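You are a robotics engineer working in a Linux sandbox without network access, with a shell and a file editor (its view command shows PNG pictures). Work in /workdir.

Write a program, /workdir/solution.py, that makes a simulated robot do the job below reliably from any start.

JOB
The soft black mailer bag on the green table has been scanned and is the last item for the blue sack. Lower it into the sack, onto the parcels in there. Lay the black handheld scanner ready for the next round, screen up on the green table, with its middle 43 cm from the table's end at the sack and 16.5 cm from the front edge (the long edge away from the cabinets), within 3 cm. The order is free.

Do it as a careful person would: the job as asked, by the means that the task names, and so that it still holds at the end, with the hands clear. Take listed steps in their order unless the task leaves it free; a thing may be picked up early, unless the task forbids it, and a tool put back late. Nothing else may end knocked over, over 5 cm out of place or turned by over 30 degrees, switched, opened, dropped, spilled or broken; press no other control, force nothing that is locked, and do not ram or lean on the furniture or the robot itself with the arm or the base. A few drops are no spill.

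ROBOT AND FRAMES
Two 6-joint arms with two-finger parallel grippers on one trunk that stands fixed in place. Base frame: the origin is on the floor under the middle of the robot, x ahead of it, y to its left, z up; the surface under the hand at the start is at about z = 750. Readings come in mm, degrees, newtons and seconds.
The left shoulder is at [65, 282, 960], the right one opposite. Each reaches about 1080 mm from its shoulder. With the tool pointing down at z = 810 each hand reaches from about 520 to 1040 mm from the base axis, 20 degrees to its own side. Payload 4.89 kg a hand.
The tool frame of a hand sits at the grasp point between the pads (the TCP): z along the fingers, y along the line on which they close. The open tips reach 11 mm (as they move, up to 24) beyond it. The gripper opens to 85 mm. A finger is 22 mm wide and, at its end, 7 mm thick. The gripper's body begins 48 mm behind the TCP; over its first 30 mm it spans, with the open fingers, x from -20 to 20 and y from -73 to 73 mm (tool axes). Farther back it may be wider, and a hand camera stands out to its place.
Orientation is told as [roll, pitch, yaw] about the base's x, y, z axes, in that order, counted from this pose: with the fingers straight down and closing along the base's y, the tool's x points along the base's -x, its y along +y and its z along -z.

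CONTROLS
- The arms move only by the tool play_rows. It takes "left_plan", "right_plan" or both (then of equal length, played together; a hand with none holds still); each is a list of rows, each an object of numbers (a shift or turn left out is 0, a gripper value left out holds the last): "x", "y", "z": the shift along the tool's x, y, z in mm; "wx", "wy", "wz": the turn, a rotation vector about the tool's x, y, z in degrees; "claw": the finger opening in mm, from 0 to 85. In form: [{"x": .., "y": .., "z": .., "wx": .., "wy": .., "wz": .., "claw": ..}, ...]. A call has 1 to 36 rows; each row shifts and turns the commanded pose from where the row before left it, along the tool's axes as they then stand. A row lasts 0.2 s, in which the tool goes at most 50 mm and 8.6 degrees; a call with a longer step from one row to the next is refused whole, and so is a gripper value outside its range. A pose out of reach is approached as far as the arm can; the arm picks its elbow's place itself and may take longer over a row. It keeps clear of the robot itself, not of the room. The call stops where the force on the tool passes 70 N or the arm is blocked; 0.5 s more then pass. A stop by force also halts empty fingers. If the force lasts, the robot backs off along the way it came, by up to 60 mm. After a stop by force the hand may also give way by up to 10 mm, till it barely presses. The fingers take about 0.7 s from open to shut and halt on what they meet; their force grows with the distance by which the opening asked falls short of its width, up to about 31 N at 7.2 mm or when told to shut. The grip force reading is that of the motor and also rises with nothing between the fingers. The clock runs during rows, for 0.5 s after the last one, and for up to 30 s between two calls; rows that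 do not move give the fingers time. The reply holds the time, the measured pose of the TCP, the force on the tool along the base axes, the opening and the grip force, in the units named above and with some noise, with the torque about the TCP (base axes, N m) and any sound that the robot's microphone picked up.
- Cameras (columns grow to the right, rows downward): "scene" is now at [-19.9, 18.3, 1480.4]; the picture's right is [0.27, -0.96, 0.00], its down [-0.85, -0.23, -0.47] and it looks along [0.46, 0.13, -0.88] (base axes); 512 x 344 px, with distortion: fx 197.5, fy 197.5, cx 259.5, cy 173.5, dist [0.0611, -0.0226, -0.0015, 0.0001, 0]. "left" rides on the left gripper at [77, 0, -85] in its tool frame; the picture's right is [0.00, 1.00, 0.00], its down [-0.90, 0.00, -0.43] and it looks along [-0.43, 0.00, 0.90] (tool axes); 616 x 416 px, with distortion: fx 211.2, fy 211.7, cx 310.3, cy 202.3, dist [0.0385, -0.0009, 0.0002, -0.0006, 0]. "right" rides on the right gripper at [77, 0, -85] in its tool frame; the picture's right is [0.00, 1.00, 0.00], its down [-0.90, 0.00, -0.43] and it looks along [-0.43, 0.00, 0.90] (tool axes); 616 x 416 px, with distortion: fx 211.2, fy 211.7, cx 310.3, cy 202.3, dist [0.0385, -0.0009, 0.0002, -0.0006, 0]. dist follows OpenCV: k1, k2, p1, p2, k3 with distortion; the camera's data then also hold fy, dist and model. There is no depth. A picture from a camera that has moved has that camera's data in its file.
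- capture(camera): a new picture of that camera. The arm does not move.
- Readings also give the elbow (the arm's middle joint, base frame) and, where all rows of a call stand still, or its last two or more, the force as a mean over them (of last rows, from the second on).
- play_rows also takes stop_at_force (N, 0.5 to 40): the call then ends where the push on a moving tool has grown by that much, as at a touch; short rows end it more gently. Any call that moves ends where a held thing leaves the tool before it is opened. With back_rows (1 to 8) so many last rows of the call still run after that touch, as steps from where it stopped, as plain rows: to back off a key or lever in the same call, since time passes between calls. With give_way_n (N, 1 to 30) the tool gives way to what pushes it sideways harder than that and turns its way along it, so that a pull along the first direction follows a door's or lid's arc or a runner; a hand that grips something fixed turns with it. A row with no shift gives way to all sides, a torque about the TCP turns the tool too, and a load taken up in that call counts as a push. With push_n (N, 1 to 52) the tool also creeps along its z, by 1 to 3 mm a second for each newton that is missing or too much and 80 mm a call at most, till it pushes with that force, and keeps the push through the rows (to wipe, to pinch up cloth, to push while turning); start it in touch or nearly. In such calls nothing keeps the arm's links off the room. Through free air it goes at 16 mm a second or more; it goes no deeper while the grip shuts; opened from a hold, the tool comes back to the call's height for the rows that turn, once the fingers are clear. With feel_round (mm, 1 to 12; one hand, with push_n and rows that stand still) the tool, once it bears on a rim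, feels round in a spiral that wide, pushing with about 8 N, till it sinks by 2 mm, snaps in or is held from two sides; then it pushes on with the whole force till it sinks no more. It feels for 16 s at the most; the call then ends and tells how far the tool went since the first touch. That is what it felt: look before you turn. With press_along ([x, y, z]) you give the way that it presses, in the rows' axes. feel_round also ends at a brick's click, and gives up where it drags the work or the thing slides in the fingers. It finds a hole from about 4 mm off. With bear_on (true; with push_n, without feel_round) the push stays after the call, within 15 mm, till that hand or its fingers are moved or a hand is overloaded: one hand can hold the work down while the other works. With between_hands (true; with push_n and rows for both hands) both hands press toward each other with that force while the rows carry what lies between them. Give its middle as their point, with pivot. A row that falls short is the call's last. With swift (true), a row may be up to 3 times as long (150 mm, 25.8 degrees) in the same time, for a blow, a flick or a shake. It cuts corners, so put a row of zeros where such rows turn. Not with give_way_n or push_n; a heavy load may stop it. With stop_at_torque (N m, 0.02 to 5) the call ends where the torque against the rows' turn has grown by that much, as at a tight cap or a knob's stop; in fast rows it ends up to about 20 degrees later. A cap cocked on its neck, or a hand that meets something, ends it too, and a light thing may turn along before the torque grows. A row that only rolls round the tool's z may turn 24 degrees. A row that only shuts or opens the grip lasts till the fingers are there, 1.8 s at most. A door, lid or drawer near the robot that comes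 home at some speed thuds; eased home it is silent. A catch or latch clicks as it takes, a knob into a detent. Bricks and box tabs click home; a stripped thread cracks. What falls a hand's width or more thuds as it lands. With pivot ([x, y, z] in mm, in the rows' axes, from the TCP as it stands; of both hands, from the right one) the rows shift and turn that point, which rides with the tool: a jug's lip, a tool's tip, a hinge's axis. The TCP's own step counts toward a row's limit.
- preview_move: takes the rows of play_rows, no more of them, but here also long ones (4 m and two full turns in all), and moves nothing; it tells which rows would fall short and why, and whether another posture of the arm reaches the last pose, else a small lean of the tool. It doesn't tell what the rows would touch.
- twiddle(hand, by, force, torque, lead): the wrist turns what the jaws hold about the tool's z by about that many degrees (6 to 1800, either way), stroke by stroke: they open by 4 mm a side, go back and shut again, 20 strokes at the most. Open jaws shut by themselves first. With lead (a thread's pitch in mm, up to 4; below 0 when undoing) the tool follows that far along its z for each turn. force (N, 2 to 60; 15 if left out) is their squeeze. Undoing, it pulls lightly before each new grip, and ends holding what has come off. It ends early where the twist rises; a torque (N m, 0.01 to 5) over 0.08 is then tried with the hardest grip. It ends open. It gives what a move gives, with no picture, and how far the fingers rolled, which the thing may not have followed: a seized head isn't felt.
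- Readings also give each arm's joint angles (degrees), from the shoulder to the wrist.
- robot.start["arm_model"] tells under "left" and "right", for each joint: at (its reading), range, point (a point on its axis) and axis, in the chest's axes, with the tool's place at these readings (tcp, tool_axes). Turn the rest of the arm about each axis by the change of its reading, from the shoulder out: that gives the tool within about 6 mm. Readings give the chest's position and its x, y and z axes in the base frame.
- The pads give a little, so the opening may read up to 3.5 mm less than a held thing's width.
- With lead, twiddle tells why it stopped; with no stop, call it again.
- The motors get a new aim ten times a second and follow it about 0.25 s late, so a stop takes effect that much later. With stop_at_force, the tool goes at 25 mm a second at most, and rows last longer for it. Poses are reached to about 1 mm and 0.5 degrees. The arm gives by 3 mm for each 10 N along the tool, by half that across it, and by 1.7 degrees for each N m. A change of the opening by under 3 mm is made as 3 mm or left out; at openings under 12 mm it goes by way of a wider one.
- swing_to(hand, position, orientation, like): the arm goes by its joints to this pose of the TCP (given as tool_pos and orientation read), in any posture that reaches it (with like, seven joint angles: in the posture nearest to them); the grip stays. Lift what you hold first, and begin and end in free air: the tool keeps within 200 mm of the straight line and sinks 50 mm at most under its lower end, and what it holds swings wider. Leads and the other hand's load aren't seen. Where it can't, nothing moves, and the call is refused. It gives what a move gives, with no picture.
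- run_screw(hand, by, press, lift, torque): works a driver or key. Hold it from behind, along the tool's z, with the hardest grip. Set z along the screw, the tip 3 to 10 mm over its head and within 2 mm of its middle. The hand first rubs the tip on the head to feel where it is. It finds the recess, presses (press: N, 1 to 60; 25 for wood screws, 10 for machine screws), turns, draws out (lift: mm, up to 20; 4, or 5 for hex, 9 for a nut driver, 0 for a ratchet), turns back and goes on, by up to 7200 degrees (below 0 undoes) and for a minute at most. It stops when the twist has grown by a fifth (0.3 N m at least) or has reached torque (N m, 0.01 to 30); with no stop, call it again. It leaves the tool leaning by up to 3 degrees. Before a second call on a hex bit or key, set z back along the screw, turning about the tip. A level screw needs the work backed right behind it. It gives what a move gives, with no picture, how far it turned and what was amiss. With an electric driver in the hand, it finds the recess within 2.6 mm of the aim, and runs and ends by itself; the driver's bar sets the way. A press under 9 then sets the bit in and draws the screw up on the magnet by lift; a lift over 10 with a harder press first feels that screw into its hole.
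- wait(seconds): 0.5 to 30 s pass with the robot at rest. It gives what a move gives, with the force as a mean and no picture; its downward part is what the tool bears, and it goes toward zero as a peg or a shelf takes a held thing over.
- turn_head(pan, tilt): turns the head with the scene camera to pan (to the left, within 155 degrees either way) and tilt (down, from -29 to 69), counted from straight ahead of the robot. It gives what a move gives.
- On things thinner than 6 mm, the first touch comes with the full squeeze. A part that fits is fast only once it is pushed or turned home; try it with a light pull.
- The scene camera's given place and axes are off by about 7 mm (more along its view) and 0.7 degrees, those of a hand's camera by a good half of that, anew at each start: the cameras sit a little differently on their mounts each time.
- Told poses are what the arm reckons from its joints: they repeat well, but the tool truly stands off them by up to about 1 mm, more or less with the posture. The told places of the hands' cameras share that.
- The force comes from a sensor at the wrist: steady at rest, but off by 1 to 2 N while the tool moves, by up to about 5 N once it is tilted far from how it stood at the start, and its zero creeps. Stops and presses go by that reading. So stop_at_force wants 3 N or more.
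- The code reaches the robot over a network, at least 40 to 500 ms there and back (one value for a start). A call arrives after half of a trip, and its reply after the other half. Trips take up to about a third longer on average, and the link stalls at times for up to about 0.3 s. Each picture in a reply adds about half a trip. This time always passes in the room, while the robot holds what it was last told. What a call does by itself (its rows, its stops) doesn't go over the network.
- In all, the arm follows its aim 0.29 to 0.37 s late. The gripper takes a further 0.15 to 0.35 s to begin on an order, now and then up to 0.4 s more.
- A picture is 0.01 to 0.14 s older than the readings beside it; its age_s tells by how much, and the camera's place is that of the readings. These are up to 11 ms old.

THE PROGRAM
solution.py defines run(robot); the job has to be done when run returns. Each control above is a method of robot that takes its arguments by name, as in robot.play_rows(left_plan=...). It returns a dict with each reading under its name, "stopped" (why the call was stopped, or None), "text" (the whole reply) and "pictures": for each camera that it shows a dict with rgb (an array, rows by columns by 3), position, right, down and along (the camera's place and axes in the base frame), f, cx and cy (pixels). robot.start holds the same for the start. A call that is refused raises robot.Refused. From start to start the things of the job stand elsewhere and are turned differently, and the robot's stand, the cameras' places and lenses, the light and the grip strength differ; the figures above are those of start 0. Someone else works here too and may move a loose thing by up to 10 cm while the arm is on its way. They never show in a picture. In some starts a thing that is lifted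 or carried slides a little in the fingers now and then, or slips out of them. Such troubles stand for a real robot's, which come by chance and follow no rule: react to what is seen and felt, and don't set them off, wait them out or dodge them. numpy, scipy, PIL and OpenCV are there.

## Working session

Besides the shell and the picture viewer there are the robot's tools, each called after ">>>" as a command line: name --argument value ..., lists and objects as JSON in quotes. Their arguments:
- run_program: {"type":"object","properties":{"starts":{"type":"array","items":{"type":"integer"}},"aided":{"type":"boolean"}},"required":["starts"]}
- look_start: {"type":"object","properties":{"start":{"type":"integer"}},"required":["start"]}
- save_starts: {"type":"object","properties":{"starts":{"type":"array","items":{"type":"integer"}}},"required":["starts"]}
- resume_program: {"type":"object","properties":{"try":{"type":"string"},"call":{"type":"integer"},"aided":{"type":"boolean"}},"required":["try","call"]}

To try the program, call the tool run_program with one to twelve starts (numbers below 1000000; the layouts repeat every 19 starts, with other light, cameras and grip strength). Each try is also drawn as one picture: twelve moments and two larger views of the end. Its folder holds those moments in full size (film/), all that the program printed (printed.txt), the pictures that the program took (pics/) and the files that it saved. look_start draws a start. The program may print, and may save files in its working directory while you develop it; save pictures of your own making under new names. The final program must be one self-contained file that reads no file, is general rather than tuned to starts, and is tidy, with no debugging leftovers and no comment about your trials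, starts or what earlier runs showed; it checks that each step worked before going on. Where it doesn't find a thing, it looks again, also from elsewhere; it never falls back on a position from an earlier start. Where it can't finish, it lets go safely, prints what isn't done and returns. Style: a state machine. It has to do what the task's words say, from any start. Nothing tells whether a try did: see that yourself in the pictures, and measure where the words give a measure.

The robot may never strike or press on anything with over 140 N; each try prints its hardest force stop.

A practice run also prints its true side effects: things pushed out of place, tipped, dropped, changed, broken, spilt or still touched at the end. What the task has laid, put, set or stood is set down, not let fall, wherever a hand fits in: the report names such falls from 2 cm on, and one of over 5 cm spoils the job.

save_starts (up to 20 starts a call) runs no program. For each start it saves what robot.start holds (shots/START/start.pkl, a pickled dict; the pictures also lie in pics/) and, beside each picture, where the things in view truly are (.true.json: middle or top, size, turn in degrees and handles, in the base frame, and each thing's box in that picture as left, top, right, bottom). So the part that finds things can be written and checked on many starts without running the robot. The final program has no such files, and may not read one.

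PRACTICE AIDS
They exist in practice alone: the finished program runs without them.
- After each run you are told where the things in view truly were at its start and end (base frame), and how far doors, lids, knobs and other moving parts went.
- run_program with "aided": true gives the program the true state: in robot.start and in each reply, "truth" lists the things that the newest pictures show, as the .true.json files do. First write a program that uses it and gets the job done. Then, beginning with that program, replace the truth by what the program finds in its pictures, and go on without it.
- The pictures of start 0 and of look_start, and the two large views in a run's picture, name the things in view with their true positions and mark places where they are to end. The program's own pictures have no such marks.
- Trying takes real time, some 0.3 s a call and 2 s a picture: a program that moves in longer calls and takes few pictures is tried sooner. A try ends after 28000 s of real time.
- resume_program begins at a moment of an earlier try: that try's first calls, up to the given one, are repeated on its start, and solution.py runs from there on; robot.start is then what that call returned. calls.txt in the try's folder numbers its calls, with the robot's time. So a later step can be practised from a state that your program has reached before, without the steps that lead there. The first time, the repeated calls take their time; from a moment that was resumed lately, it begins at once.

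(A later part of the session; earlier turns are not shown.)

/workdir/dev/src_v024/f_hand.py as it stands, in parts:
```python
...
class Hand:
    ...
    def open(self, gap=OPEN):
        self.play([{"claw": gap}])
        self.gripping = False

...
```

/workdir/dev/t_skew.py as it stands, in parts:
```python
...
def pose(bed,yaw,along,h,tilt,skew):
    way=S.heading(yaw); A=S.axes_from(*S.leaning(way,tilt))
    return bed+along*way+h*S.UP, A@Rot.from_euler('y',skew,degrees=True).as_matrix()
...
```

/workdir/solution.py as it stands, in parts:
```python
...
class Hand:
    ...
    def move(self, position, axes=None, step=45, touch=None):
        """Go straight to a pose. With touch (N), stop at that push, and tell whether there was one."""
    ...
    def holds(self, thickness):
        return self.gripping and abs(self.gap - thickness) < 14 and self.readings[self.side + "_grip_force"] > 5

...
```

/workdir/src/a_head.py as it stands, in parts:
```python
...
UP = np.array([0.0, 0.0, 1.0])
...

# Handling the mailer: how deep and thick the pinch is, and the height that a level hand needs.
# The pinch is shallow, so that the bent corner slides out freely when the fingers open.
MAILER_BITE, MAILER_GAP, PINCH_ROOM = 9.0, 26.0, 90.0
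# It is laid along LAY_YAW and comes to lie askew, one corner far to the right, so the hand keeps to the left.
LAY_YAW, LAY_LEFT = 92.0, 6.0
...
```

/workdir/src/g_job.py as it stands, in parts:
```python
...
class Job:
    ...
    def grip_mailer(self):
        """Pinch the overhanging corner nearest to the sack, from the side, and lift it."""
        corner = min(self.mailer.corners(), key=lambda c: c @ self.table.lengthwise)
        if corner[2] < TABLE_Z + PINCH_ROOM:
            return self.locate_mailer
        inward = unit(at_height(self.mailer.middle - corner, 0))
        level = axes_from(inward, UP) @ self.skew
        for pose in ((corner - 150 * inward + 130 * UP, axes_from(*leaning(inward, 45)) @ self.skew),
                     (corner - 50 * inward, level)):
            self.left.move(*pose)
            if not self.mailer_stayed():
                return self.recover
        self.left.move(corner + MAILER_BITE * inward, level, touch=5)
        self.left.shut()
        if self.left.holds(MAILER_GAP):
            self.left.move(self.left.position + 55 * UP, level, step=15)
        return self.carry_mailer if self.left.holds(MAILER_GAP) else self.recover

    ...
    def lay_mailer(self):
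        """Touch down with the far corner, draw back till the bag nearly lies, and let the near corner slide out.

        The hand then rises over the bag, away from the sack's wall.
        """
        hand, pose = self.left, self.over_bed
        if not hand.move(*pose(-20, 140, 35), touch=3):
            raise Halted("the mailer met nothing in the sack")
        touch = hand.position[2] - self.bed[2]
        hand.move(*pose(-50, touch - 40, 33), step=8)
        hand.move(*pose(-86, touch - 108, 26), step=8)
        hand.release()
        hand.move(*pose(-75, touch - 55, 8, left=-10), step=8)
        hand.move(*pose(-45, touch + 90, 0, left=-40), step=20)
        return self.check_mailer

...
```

```bash
cd /workdir && python3 - <<'E'
import re
p='src/a_head.py'; s=open(p).read()
s=s.replace("""# Handling the mailer: how deep and thick the pinch is, and the height that a level hand needs.
# The pinch is shallow, so that the bent corner slides out freely when the fingers open.
MAILER_BITE, MAILER_GAP, PINCH_ROOM = 9.0, 26.0, 90.0
""","""# Handling the mailer: how deep and thick the pinch is, and the height that a level hand needs.
# The pinch is shallow, so that the bent corner slides out freely; thinner than SEAM_GAP it holds the seam alone.
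MAILER_BITE, MAILER_GAP, SEAM_GAP, PINCH_ROOM = 13.0, 24.0, 18.0, 90.0
""")
open(p,'w').write(s)
p='src/g_job.py'; s=open(p).read()
s=s.replace("""        if self.left.holds(MAILER_GAP):
            self.left.move(self.left.position + 55 * UP, level, step=15)
        return""","""        if not self.left.holds(MAILER_GAP) or self.left.gap < SEAM_GAP:
            return self.recover
        self.left.move(self.left.position + 55 * UP, level, step=15)
        return""")
s=s.replace("""        The hand then rises over the bag, away from the sack's wall.
""","""        The open hand then tips the other way, to shed a corner that clings to its lower finger, and rises.
""")
s=s.replace("""        hand.move(*pose(-75, touch - 55, 8, left=-10), step=8)
""","""        hand.move(*pose(-78, touch - 123, -28), step=8)
        hand.move(*pose(-70, touch - 55, -28, left=-10), step=8)
""")
open(p,'w').write(s)
E
cat src/*.py > solution.py; python3 -m py_compile solution.py; awk 'length>116' solution.py; diff dev/solution_049.py solution.py; cp solution.py dev/solution_060.py
```

```text
28c28,29
< MAILER_BITE, MAILER_GAP, PINCH_ROOM = 24.0, 26.0, 90.0
---
> # The pinch is shallow, so that the bent corner slides out freely; thinner than SEAM_GAP it holds the seam alone.
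> MAILER_BITE, MAILER_GAP, SEAM_GAP, PINCH_ROOM = 13.0, 24.0, 18.0, 90.0
30c31
< LAY_YAW, LAY_LEFT = 92.0, 9.0
---
> LAY_YAW, LAY_LEFT = 92.0, 6.0
705c706
<             position, axes = self.over_bed(-76, 100, 28)
---
>             position, axes = self.over_bed(-86, 85, 26)
735,736c736,738
<         if self.left.holds(MAILER_GAP):
<             self.left.move(self.left.position + 55 * UP, level, step=15)
---
>         if not self.left.holds(MAILER_GAP) or self.left.gap < SEAM_GAP:
>             return self.recover
>         self.left.move(self.left.position + 55 * UP, level, step=15)
746,747c748,749
<         self.left.move(*self.over_bed(-10, 440, 15), step=25)
<         self.left.move(*self.over_bed(-15, 240, 35), step=15)
---
>         self.left.move(*self.over_bed(-10, 455, 15), step=25)
>         self.left.move(*self.over_bed(-20, 255, 35), step=15)
751c753
<         """Touch down with the far corner, draw back till the bag nearly lies, and let its near corner slide out.
---
>         """Touch down with the far corner, draw back till the bag nearly lies, and let the near corner slide out.
753c755
<         Bent further, that corner would jam on a fingertip. The hand rises over the bag, clear of the sack's wall.
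---
>         The open hand then tips the other way, to shed a corner that clings to its lower finger, and rises.
756c758
<         if not hand.move(*pose(-15, 130, 35), touch=3):
---
>         if not hand.move(*pose(-20, 140, 35), touch=3):
759,760c761,762
<         hand.move(*pose(-45, touch - 40, 33), step=8)
<         hand.move(*pose(-76, touch - 95, 28), step=8)
---
>         hand.move(*pose(-50, touch - 40, 33), step=8)
>         hand.move(*pose(-86, touch - 108, 26), step=8)
762,763c764,766
<         hand.move(*pose(-70, touch - 45, 8, left=-8), step=8)
<         hand.move(*pose(-45, touch + 100, 0, left=-40), step=20)
---
>         hand.move(*pose(-78, touch - 123, -28), step=8)
>         hand.move(*pose(-70, touch - 55, -28, left=-10), step=8)
>         hand.move(*pose(-45, touch + 90, 0, left=-40), step=20)
```

>>> run_program --starts '[189031,90384,557481,569433,698368,304879,206099,494026,843209,972961,330135,170802]'

```text
start 189031: the program ran to its end; ended at 116 s after 75 calls; force stops 0; side effects: none; picture: runs/060_start189031/film.png
truly, at the start (base frame, mm): black mailer bag middle [519.0, -21.0, 874.0]; blue sack middle [815.0, 476.0, 321.0]; handheld scanner middle [886.0, 7.0, 760.0], turned -37.0 degrees; green table top [677.0, -499.0, 750.0], turned -94.0 degrees; held parcel middle [520.0, -30.0, 804.0], turned -90.0 degrees; tall parcel middle [891.0, -422.0, 843.0], turned -45.0 degrees; long parcel middle [711.0, -533.0, 787.0], turned -52.0 degrees; front scan key middle [851.0, -41.0, 770.0], slid to -0.0 (shut 0.0, open 1.0); patterned parcel middle [976.0, -514.0, 856.0], turned -72.0 degrees; orange-taped parcel middle [1001.0, -211.0, 765.0], turned -87.0 degrees
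truly, at the end (base frame, mm): black mailer bag middle [714.0, 463.0, 254.0]; blue sack middle [814.0, 476.0, 320.0]; handheld scanner middle [473.0, -236.0, 760.0], turned -36.0 degrees; green table top [677.0, -499.0, 750.0], turned -94.0 degrees; front scan key middle [438.0, -284.0, 770.0], slid to -0.0 (shut 0.0, open 1.0); held parcel middle [520.0, -30.0, 804.0], turned -90.0 degrees; long parcel middle [711.0, -533.0, 787.0], turned -52.0 degrees
truly, parts that move: front scan key slides from 0 (shut) to 1 (open) mm: -0 at the start, -0 to -0 on the way, -0 at the end; left cabinet left door turns from 0 (shut) to 100 (open) degrees: 4.6 at the start, 4.6 to 4.6 on the way, 4.6 at the end; left scan key slides from 0 (shut) to 1 (open) mm: -0 at the start, -0 to -0 on the way, -0 at the end; right scan key slides from 0 (shut) to 1 (open) mm: -0 at the start, -0 to -0 on the way, -0 at the end; scanner power key slides from 0 (shut) to 1 (open) mm: -0 at the start, -0 to -0 on the way, -0 at the end
Done.

start 90384: the program ran to its end; ended at 115 s after 73 calls; force stops 0; side effects: none; picture: runs/060_start90384/film.png
truly, at the start (base frame, mm): black mailer bag middle [519.0, -71.0, 874.0]; blue sack middle [815.0, 426.0, 321.0]; handheld scanner middle [845.0, -271.0, 760.0], turned -37.0 degrees; green table top [677.0, -549.0, 750.0], turned -94.0 degrees; held parcel middle [520.0, -80.0, 804.0], turned -90.0 degrees; front scan key middle [810.0, -319.0, 770.0], slid to -0.0 (shut 0.0, open 1.0); left scan key middle [822.0, -239.0, 760.0], slid to -0.0 (shut 0.0, open 1.0); tall parcel middle [891.0, -472.0, 843.0], turned -45.0 degrees; long parcel middle [711.0, -583.0, 787.0], turned -52.0 degrees
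truly, at the end (base frame, mm): black mailer bag middle [711.0, 423.0, 253.0]; blue sack middle [814.0, 426.0, 320.0]; handheld scanner middle [473.0, -281.0, 760.0], turned -36.0 degrees; green table top [677.0, -549.0, 750.0], turned -94.0 degrees; front scan key middle [438.0, -329.0, 770.0], slid to -0.0 (shut 0.0, open 1.0); held parcel middle [520.0, -80.0, 804.0], turned -90.0 degrees; long parcel middle [711.0, -583.0, 787.0], turned -52.0 degrees
truly, parts that move: front scan key slides from 0 (shut) to 1 (open) mm: -0 at the start, -0 to -0 on the way, -0 at the end; left scan key slides from 0 (shut) to 1 (open) mm: -0 at the start, -0 to -0 on the way, -0 at the end; left cabinet left door turns from 0 (shut) to 100 (open) degrees: 4.6 at the start, 4.6 to 4.6 on the way, 4.6 at the end; right scan key slides from 0 (shut) to 1 (open) mm: -0 at the start, -0 to -0 on the way, -0 at the end; scanner power key slides from 0 (shut) to 1 (open) mm: -0 at the start, -0 to -0 on the way, -0 at the end
Done.

start 557481: the program ran to its end; ended at 134 s after 73 calls; force stops 0; side effects: none; picture: runs/060_start557481/film.png
truly, at the start (base frame, mm): black mailer bag middle [469.0, -21.0, 874.0]; blue sack middle [765.0, 476.0, 321.0]; handheld scanner middle [699.0, -185.0, 760.0], turned -37.0 degrees; green table top [627.0, -499.0, 750.0], turned -94.0 degrees; tall parcel middle [841.0, -422.0, 843.0], turned -45.0 degrees; front scan key middle [664.0, -233.0, 770.0], slid to -0.0 (shut 0.0, open 1.0); left scan key middle [676.0, -153.0, 760.0], slid to -0.0 (shut 0.0, open 1.0); long parcel middle [661.0, -533.0, 787.0], turned -52.0 degrees; held parcel middle [470.0, -30.0, 804.0], turned -90.0 degrees; patterned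 parcel middle [926.0, -514.0, 856.0], turned -72.0 degrees; orange-taped parcel middle [951.0, -211.0, 765.0], turned -87.0 degrees; grey parcel middle [813.0, -666.0, 859.0], turned -60.0 degrees; big parcel middle [658.0, -738.0, 988.0], turned -66.0 degrees
truly, at the end (base frame, mm): black mailer bag middle [660.0, 473.0, 253.0]; blue sack middle [764.0, 476.0, 321.0]; handheld scanner middle [424.0, -226.0, 760.0], turned -36.0 degrees; green table top [627.0, -499.0, 750.0], turned -94.0 degrees; front scan key middle [389.0, -274.0, 770.0], slid to -0.0 (shut 0.0, open 1.0); held parcel middle [470.0, -30.0, 804.0], turned -90.0 degrees; long parcel middle [661.0, -533.0, 787.0], turned -52.0 degrees
truly, parts that move: front scan key slides from 0 (shut) to 1 (open) mm: -0 at the start, -0 to -0 on the way, -0 at the end; left scan key slides from 0 (shut) to 1 (open) mm: -0 at the start, -0 to -0 on the way, -0 at the end; left cabinet left door turns from 0 (shut) to 100 (open) degrees: 4.6 at the start, 4.6 to 4.6 on the way, 4.6 at the end; right scan key slides from 0 (shut) to 1 (open) mm: -0 at the start, -0 to -0 on the way, -0 at the end; scanner power key slides from 0 (shut) to 1 (open) mm: -0 at the start, -0 to -0 on the way, -0 at the end
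Done.

start 569433: the program ran to its end; ended at 231 s after 144 calls; force stops 0; side effects: none; picture: runs/060_start569433/film.png
truly, at the start (base frame, mm): black mailer bag middle [469.0, -71.0, 874.0]; blue sack middle [764.0, 427.0, 321.0]; handheld scanner middle [816.0, 38.0, 760.0], turned -37.0 degrees; green table top [627.0, -549.0, 750.0], turned -94.0 degrees; held parcel middle [470.0, -80.0, 804.0], turned -90.0 degrees; left scan key middle [793.0, 70.0, 760.0], slid to -0.0 (shut 0.0, open 1.0)
truly, at the end (base frame, mm): black mailer bag middle [652.0, 426.0, 251.0]; blue sack middle [764.0, 427.0, 321.0]; handheld scanner middle [421.0, -283.0, 760.0], turned -36.0 degrees; green table top [627.0, -549.0, 750.0], turned -94.0 degrees; front scan key middle [386.0, -331.0, 770.0], slid to -0.0 (shut 0.0, open 1.0); held parcel middle [470.0, -80.0, 804.0], turned -90.0 degrees; long parcel middle [661.0, -583.0, 787.0], turned -52.0 degrees
truly, parts that move: left scan key slides from 0 (shut) to 1 (open) mm: -0 at the start, -0 to -0 on the way, -0 at the end; left cabinet left door turns from 0 (shut) to 100 (open) degrees: 4.6 at the start, 4.6 to 4.6 on the way, 4.6 at the end; front scan key slides from 0 (shut) to 1 (open) mm: -0 at the start, -0 to -0 on the way, -0 at the end; right scan key slides from 0 (shut) to 1 (open) mm: -0 at the start, -0 to -0 on the way, -0 at the end; scanner power key slides from 0 (shut) to 1 (open) mm: -0 at the start, -0 to -0 on the way, -0 at the end
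carry_scanner: stopped in row 20 (right hand): the held thing left the tool; the commanded pose is now the measured one
carry_scanner: stopped in row 2 (right hand): the held thing left the tool; the commanded pose is now the measured one
carry_scanner: stopped in row 7 (right hand): the held thing left the tool; the commanded pose is now the measured one
Done.

start 698368: the program ran to its end; ended at 191 s after 104 calls; force stops 0; side effects: none; picture: runs/060_start698368/film.png
truly, at the start (base frame, mm): black mailer bag middle [519.0, 29.0, 874.0]; blue sack middle [815.0, 526.0, 321.0]; handheld scanner middle [987.0, 101.0, 760.0], turned -37.0 degrees; green table top [677.0, -449.0, 750.0], turned -94.0 degrees; held parcel middle [520.0, 20.0, 804.0], turned -90.0 degrees; tall parcel middle [891.0, -372.0, 843.0], turned -45.0 degrees; long parcel middle [711.0, -483.0, 787.0], turned -52.0 degrees
truly, at the end (base frame, mm): black mailer bag middle [719.0, 528.0, 256.0]; blue sack middle [814.0, 527.0, 320.0]; handheld scanner middle [477.0, -184.0, 760.0], turned -36.0 degrees; green table top [677.0, -449.0, 750.0], turned -94.0 degrees; front scan key middle [442.0, -232.0, 770.0], slid to -0.0 (shut 0.0, open 1.0); held parcel middle [520.0, 20.0, 804.0], turned -90.0 degrees; long parcel middle [711.0, -483.0, 787.0], turned -52.0 degrees
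truly, parts that move: left cabinet left door turns from 0 (shut) to 100 (open) degrees: 4.6 at the start, 4.6 to 4.6 on the way, 4.6 at the end; front scan key slides from 0 (shut) to 1 (open) mm: -0 at the start, -0 to -0 on the way, -0 at the end; left scan key slides from 0 (shut) to 1 (open) mm: -0 at the start, -0 to -0 on the way, -0 at the end; right scan key slides from 0 (shut) to 1 (open) mm: -0 at the start, -0 to -0 on the way, -0 at the end; scanner power key slides from 0 (shut) to 1 (open) mm: -0 at the start, -0 to -0 on the way, -0 at the end
Done.

start 304879: the program ran to its end; ended at 147 s after 100 calls; force stops 0; side effects: none; picture: runs/060_start304879/film.png
truly, at the start (base frame, mm): black mailer bag middle [519.0, -71.0, 874.0]; blue sack middle [815.0, 426.0, 321.0]; handheld scanner middle [896.0, 51.0, 760.0], turned -37.0 degrees; green table top [677.0, -549.0, 750.0], turned -94.0 degrees; held parcel middle [520.0, -80.0, 804.0], turned -90.0 degrees
truly, at the end (base frame, mm): black mailer bag middle [715.0, 413.0, 255.0]; blue sack middle [814.0, 426.0, 320.0]; handheld scanner middle [473.0, -288.0, 760.0], turned -35.0 degrees; green table top [677.0, -549.0, 750.0], turned -94.0 degrees; front scan key middle [439.0, -336.0, 770.0], slid to -0.0 (shut 0.0, open 1.0); held parcel middle [520.0, -80.0, 804.0], turned -90.0 degrees; long parcel middle [711.0, -583.0, 787.0], turned -52.0 degrees
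truly, parts that move: front scan key slides from 0 (shut) to 1 (open) mm: -0 at the start, -0 to -0 on the way, -0 at the end; left scan key slides from 0 (shut) to 1 (open) mm: -0 at the start, -0 to -0 on the way, -0 at the end; left cabinet left door turns from 0 (shut) to 100 (open) degrees: 4.6 at the start, 4.6 to 4.6 on the way, 4.6 at the end; right scan key slides from 0 (shut) to 1 (open) mm: -0 at the start, -0 to -0 on the way, -0 at the end; scanner power key slides from 0 (shut) to 1 (open) mm: -0 at the start, -0 to -0 on the way, -0 at the end
carry_scanner: stopped in row 2 (right hand): the held thing left the tool; the commanded pose is now the measured one
Done.

start 206099: the program ran to its end; ended at 117 s after 73 calls; force stops 0; side effects: none; picture: runs/060_start206099/film.png
truly, at the start (base frame, mm): black mailer bag middle [519.0, -21.0, 874.0]; blue sack middle [815.0, 476.0, 321.0]; handheld scanner middle [767.0, -150.0, 760.0], turned -37.0 degrees; green table top [677.0, -499.0, 750.0], turned -94.0 degrees; front scan key middle [732.0, -198.0, 770.0], slid to -0.0 (shut 0.0, open 1.0); tall parcel middle [891.0, -422.0, 843.0], turned -45.0 degrees; long parcel middle [711.0, -533.0, 787.0], turned -52.0 degrees; left scan key middle [744.0, -118.0, 760.0], slid to -0.0 (shut 0.0, open 1.0); held parcel middle [520.0, -30.0, 804.0], turned -90.0 degrees; patterned parcel middle [976.0, -514.0, 856.0], turned -72.0 degrees; big parcel middle [708.0, -738.0, 988.0], turned -66.0 degrees
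truly, at the end (base frame, mm): black mailer bag middle [708.0, 478.0, 252.0]; blue sack middle [814.0, 476.0, 320.0]; handheld scanner middle [462.0, -245.0, 760.0], turned -36.0 degrees; green table top [677.0, -499.0, 750.0], turned -94.0 degrees; front scan key middle [427.0, -292.0, 770.0], slid to -0.0 (shut 0.0, open 1.0); held parcel middle [520.0, -30.0, 804.0], turned -90.0 degrees; long parcel middle [711.0, -533.0, 787.0], turned -52.0 degrees
truly, parts that move: front scan key slides from 0 (shut) to 1 (open) mm: -0 at the start, -0 to -0 on the way, -0 at the end; left scan key slides from 0 (shut) to 1 (open) mm: -0 at the start, -0 to -0 on the way, -0 at the end; left cabinet left door turns from 0 (shut) to 100 (open) degrees: 4.6 at the start, 4.6 to 4.6 on the way, 4.6 at the end; right scan key slides from 0 (shut) to 1 (open) mm: -0 at the start, -0 to -0 on the way, -0 at the end; scanner power key slides from 0 (shut) to 1 (open) mm: -0 at the start, -0 to -0 on the way, -0 at the end
Done.

start 494026: the program ran to its end; ended at 126 s after 73 calls; force stops 0; side effects: none; picture: runs/060_start494026/film.png
truly, at the start (base frame, mm): black mailer bag middle [469.0, 29.0, 874.0]; blue sack middle [765.0, 526.0, 321.0]; handheld scanner middle [714.0, 127.0, 760.0], turned -37.0 degrees; green table top [627.0, -449.0, 750.0], turned -94.0 degrees; held parcel middle [470.0, 20.0, 804.0], turned -90.0 degrees; front scan key middle [679.0, 79.0, 770.0], slid to -0.0 (shut 0.0, open 1.0); left scan key middle [691.0, 159.0, 760.0], slid to -0.0 (shut 0.0, open 1.0); tall parcel middle [841.0, -372.0, 843.0], turned -45.0 degrees
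truly, at the end (base frame, mm): black mailer bag middle [653.0, 521.0, 251.0]; blue sack middle [764.0, 526.0, 320.0]; handheld scanner middle [419.0, -186.0, 760.0], turned -36.0 degrees; green table top [627.0, -449.0, 750.0], turned -94.0 degrees; front scan key middle [384.0, -233.0, 770.0], slid to -0.0 (shut 0.0, open 1.0); held parcel middle [470.0, 20.0, 804.0], turned -90.0 degrees; long parcel middle [661.0, -483.0, 787.0], turned -52.0 degrees
truly, parts that move: front scan key slides from 0 (shut) to 1 (open) mm: -0 at the start, -0 to -0 on the way, -0 at the end; left scan key slides from 0 (shut) to 1 (open) mm: -0 at the start, -0 to -0 on the way, -0 at the end; left cabinet left door turns from 0 (shut) to 100 (open) degrees: 4.6 at the start, 4.6 to 4.6 on the way, 4.6 at the end; right scan key slides from 0 (shut) to 1 (open) mm: -0 at the start, -0 to -0 on the way, -0 at the end; scanner power key slides from 0 (shut) to 1 (open) mm: -0 at the start, -0 to -0 on the way, -0 at the end
Done.

start 843209: the program ran to its end; ended at 116 s after 73 calls; force stops 0; side effects: none; picture: runs/060_start843209/film.png
truly, at the start (base frame, mm): black mailer bag middle [519.0, 29.0, 874.0]; blue sack middle [815.0, 526.0, 321.0]; handheld scanner middle [752.0, -56.0, 760.0], turned -37.0 degrees; green table top [677.0, -449.0, 750.0], turned -94.0 degrees; held parcel middle [520.0, 20.0, 804.0], turned -90.0 degrees; front scan key middle [717.0, -104.0, 770.0], slid to -0.0 (shut 0.0, open 1.0); left scan key middle [729.0, -24.0, 760.0], slid to -0.0 (shut 0.0, open 1.0)
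truly, at the end (base frame, mm): black mailer bag middle [704.0, 514.0, 251.0]; blue sack middle [814.0, 526.0, 320.0]; handheld scanner middle [470.0, -185.0, 760.0], turned -37.0 degrees; green table top [677.0, -449.0, 750.0], turned -94.0 degrees; front scan key middle [435.0, -233.0, 770.0], slid to -0.0 (shut 0.0, open 1.0); held parcel middle [520.0, 20.0, 804.0], turned -90.0 degrees; long parcel middle [711.0, -483.0, 787.0], turned -52.0 degrees
truly, parts that move: front scan key slides from 0 (shut) to 1 (open) mm: -0 at the start, -0 to -0 on the way, -0 at the end; left scan key slides from 0 (shut) to 1 (open) mm: -0 at the start, -0 to -0 on the way, -0 at the end; left cabinet left door turns from 0 (shut) to 100 (open) degrees: 4.6 at the start, 4.6 to 4.6 on the way, 4.6 at the end; right scan key slides from 0 (shut) to 1 (open) mm: -0 at the start, -0 to -0 on the way, -0 at the end; scanner power key slides from 0 (shut) to 1 (open) mm: -0 at the start, -0 to -0 on the way, -0 at the end
Done.

start 972961: the program ran to its end; ended at 158 s after 97 calls; force stops 0; side effects: none; picture: runs/060_start972961/film.png
truly, at the start (base frame, mm): black mailer bag middle [519.0, -71.0, 874.0]; blue sack middle [815.0, 426.0, 321.0]; handheld scanner middle [814.0, -95.0, 760.0], turned -37.0 degrees; green table top [677.0, -549.0, 750.0], turned -94.0 degrees; front scan key middle [779.0, -143.0, 770.0], slid to -0.0 (shut 0.0, open 1.0); tall parcel middle [891.0, -472.0, 843.0], turned -45.0 degrees; held parcel middle [520.0, -80.0, 804.0], turned -90.0 degrees; left scan key middle [791.0, -63.0, 760.0], slid to -0.0 (shut 0.0, open 1.0); long parcel middle [711.0, -583.0, 787.0], turned -52.0 degrees; orange-taped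 parcel middle [1001.0, -261.0, 765.0], turned -87.0 degrees; patterned parcel middle [976.0, -564.0, 856.0], turned -72.0 degrees
truly, at the end (base frame, mm): black mailer bag middle [717.0, 421.0, 255.0]; blue sack middle [814.0, 427.0, 320.0]; handheld scanner middle [474.0, -286.0, 760.0], turned -37.0 degrees; green table top [677.0, -549.0, 750.0], turned -94.0 degrees; front scan key middle [438.0, -333.0, 770.0], slid to -0.0 (shut 0.0, open 1.0); held parcel middle [520.0, -80.0, 804.0], turned -90.0 degrees; long parcel middle [711.0, -583.0, 787.0], turned -52.0 degrees
truly, parts that move: front scan key slides from 0 (shut) to 1 (open) mm: -0 at the start, -0 to -0 on the way, -0 at the end; left scan key slides from 0 (shut) to 1 (open) mm: -0 at the start, -0 to -0 on the way, -0 at the end; left cabinet left door turns from 0 (shut) to 100 (open) degrees: 4.6 at the start, 4.6 to 4.6 on the way, 4.6 at the end; right scan key slides from 0 (shut) to 1 (open) mm: -0 at the start, -0 to -0 on the way, -0 at the end; scanner power key slides from 0 (shut) to 1 (open) mm: -0 at the start, -0 to -0 on the way, -0 at the end
carry_scanner: stopped in row 6 (right hand): the held thing left the tool; the commanded pose is now the measured one
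Done.

start 330135: the program ran to its end; ended at 127 s after 75 calls; force stops 0; side effects: none; picture: runs/060_start330135/film.png
truly, at the start (base frame, mm): black mailer bag middle [569.0, -71.0, 874.0]; blue sack middle [865.0, 426.0, 321.0]; handheld scanner middle [884.0, -196.0, 760.0], turned -37.0 degrees; green table top [727.0, -549.0, 750.0], turned -94.0 degrees; held parcel middle [570.0, -80.0, 804.0], turned -90.0 degrees; front scan key middle [849.0, -244.0, 770.0], slid to -0.0 (shut 0.0, open 1.0)
truly, at the end (base frame, mm): black mailer bag middle [752.0, 417.0, 251.0]; blue sack middle [864.0, 426.0, 320.0]; handheld scanner middle [522.0, -288.0, 760.0], turned -36.0 degrees; green table top [727.0, -549.0, 750.0], turned -94.0 degrees; front scan key middle [487.0, -335.0, 770.0], slid to -0.0 (shut 0.0, open 1.0); held parcel middle [570.0, -80.0, 804.0], turned -90.0 degrees; long parcel middle [761.0, -583.0, 787.0], turned -52.0 degrees
truly, parts that move: front scan key slides from 0 (shut) to 1 (open) mm: -0 at the start, -0 to -0 on the way, -0 at the end; left cabinet left door turns from 0 (shut) to 100 (open) degrees: 4.6 at the start, 4.6 to 4.6 on the way, 4.6 at the end; left scan key slides from 0 (shut) to 1 (open) mm: -0 at the start, -0 to -0 on the way, -0 at the end; right scan key slides from 0 (shut) to 1 (open) mm: -0 at the start, -0 to -0 on the way, -0 at the end; scanner power key slides from 0 (shut) to 1 (open) mm: -0 at the start, -0 to -0 on the way, -0 at the end
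Done.

start 170802: the program ran to its end; ended at 308 s after 172 calls; force stops 0; side effects: none; picture: runs/060_start170802/film.png
truly, at the start (base frame, mm): black mailer bag middle [519.0, 29.0, 874.0]; blue sack middle [815.0, 526.0, 321.0]; handheld scanner middle [728.0, 93.0, 760.0], turned -37.0 degrees; green table top [677.0, -449.0, 750.0], turned -94.0 degrees; held parcel middle [520.0, 20.0, 804.0], turned -90.0 degrees; front scan key middle [693.0, 45.0, 770.0], slid to -0.0 (shut 0.0, open 1.0); left scan key middle [705.0, 125.0, 760.0], slid to -0.0 (shut 0.0, open 1.0)
truly, at the end (base frame, mm): black mailer bag middle [717.0, 542.0, 255.0]; blue sack middle [814.0, 527.0, 321.0]; handheld scanner middle [479.0, -184.0, 760.0], turned -38.0 degrees; green table top [677.0, -449.0, 750.0], turned -94.0 degrees; front scan key middle [442.0, -230.0, 770.0], slid to -0.0 (shut 0.0, open 1.0); held parcel middle [520.0, 20.0, 804.0], turned -90.0 degrees; long parcel middle [711.0, -483.0, 787.0], turned -52.0 degrees
truly, parts that move: front scan key slides from 0 (shut) to 1 (open) mm: -0 at the start, -0 to -0 on the way, -0 at the end; left scan key slides from 0 (shut) to 1 (open) mm: -0 at the start, -0 to -0 on the way, -0 at the end; left cabinet left door turns from 0 (shut) to 100 (open) degrees: 4.6 at the start, 4.6 to 4.6 on the way, 4.6 at the end; right scan key slides from 0 (shut) to 1 (open) mm: -0 at the start, -0 to -0 on the way, -0 at the end; scanner power key slides from 0 (shut) to 1 (open) mm: -0 at the start, -0 to -0 on the way, -0 at the end
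carry_scanner: stopped in row 6 (right hand): the held thing left the tool; the commanded pose is now the measured one
carry_scanner: stopped in row 7 (right hand): the held thing left the tool; the commanded pose is now the measured one
carry_scanner: stopped in row 4 (right hand): the held thing left the tool; the commanded pose is now the measured one
carry_scanner: stopped in row 2 (right hand): the held thing left the tool; the commanded pose is now the measured one
Done.
```

```bash
cd /workdir && python3 dev/sheet_sack.py 060 && cat dev/sheet_sack.py | head -30
```

```text
import sys,glob,os,numpy as np
from PIL import Image,ImageDraw
ds=[d for p in sys.argv[1:] for d in sorted(glob.glob('/workdir/runs/%s_*'%p))]
W=6; H=-(-len(ds)//W); im=Image.new('RGB',(W*220,H*240))
for k,d in enumerate(ds):
    f=sorted(glob.glob(d+'/pics/*_left.png'))[-1]
    a=np.array(Image.open(f).convert('RGB').crop((200,0,420,240))).astype(float)
    a=255*(a/255)**0.6
    t=Image.fromarray(a.astype(np.uint8)); ImageDraw.Draw(t).text((3,3),d.split('start')[-1],fill='white')
    im.paste(t,(k%W*220,k//W*240))
im.save('/workdir/dev/sack_sheet.png')
```

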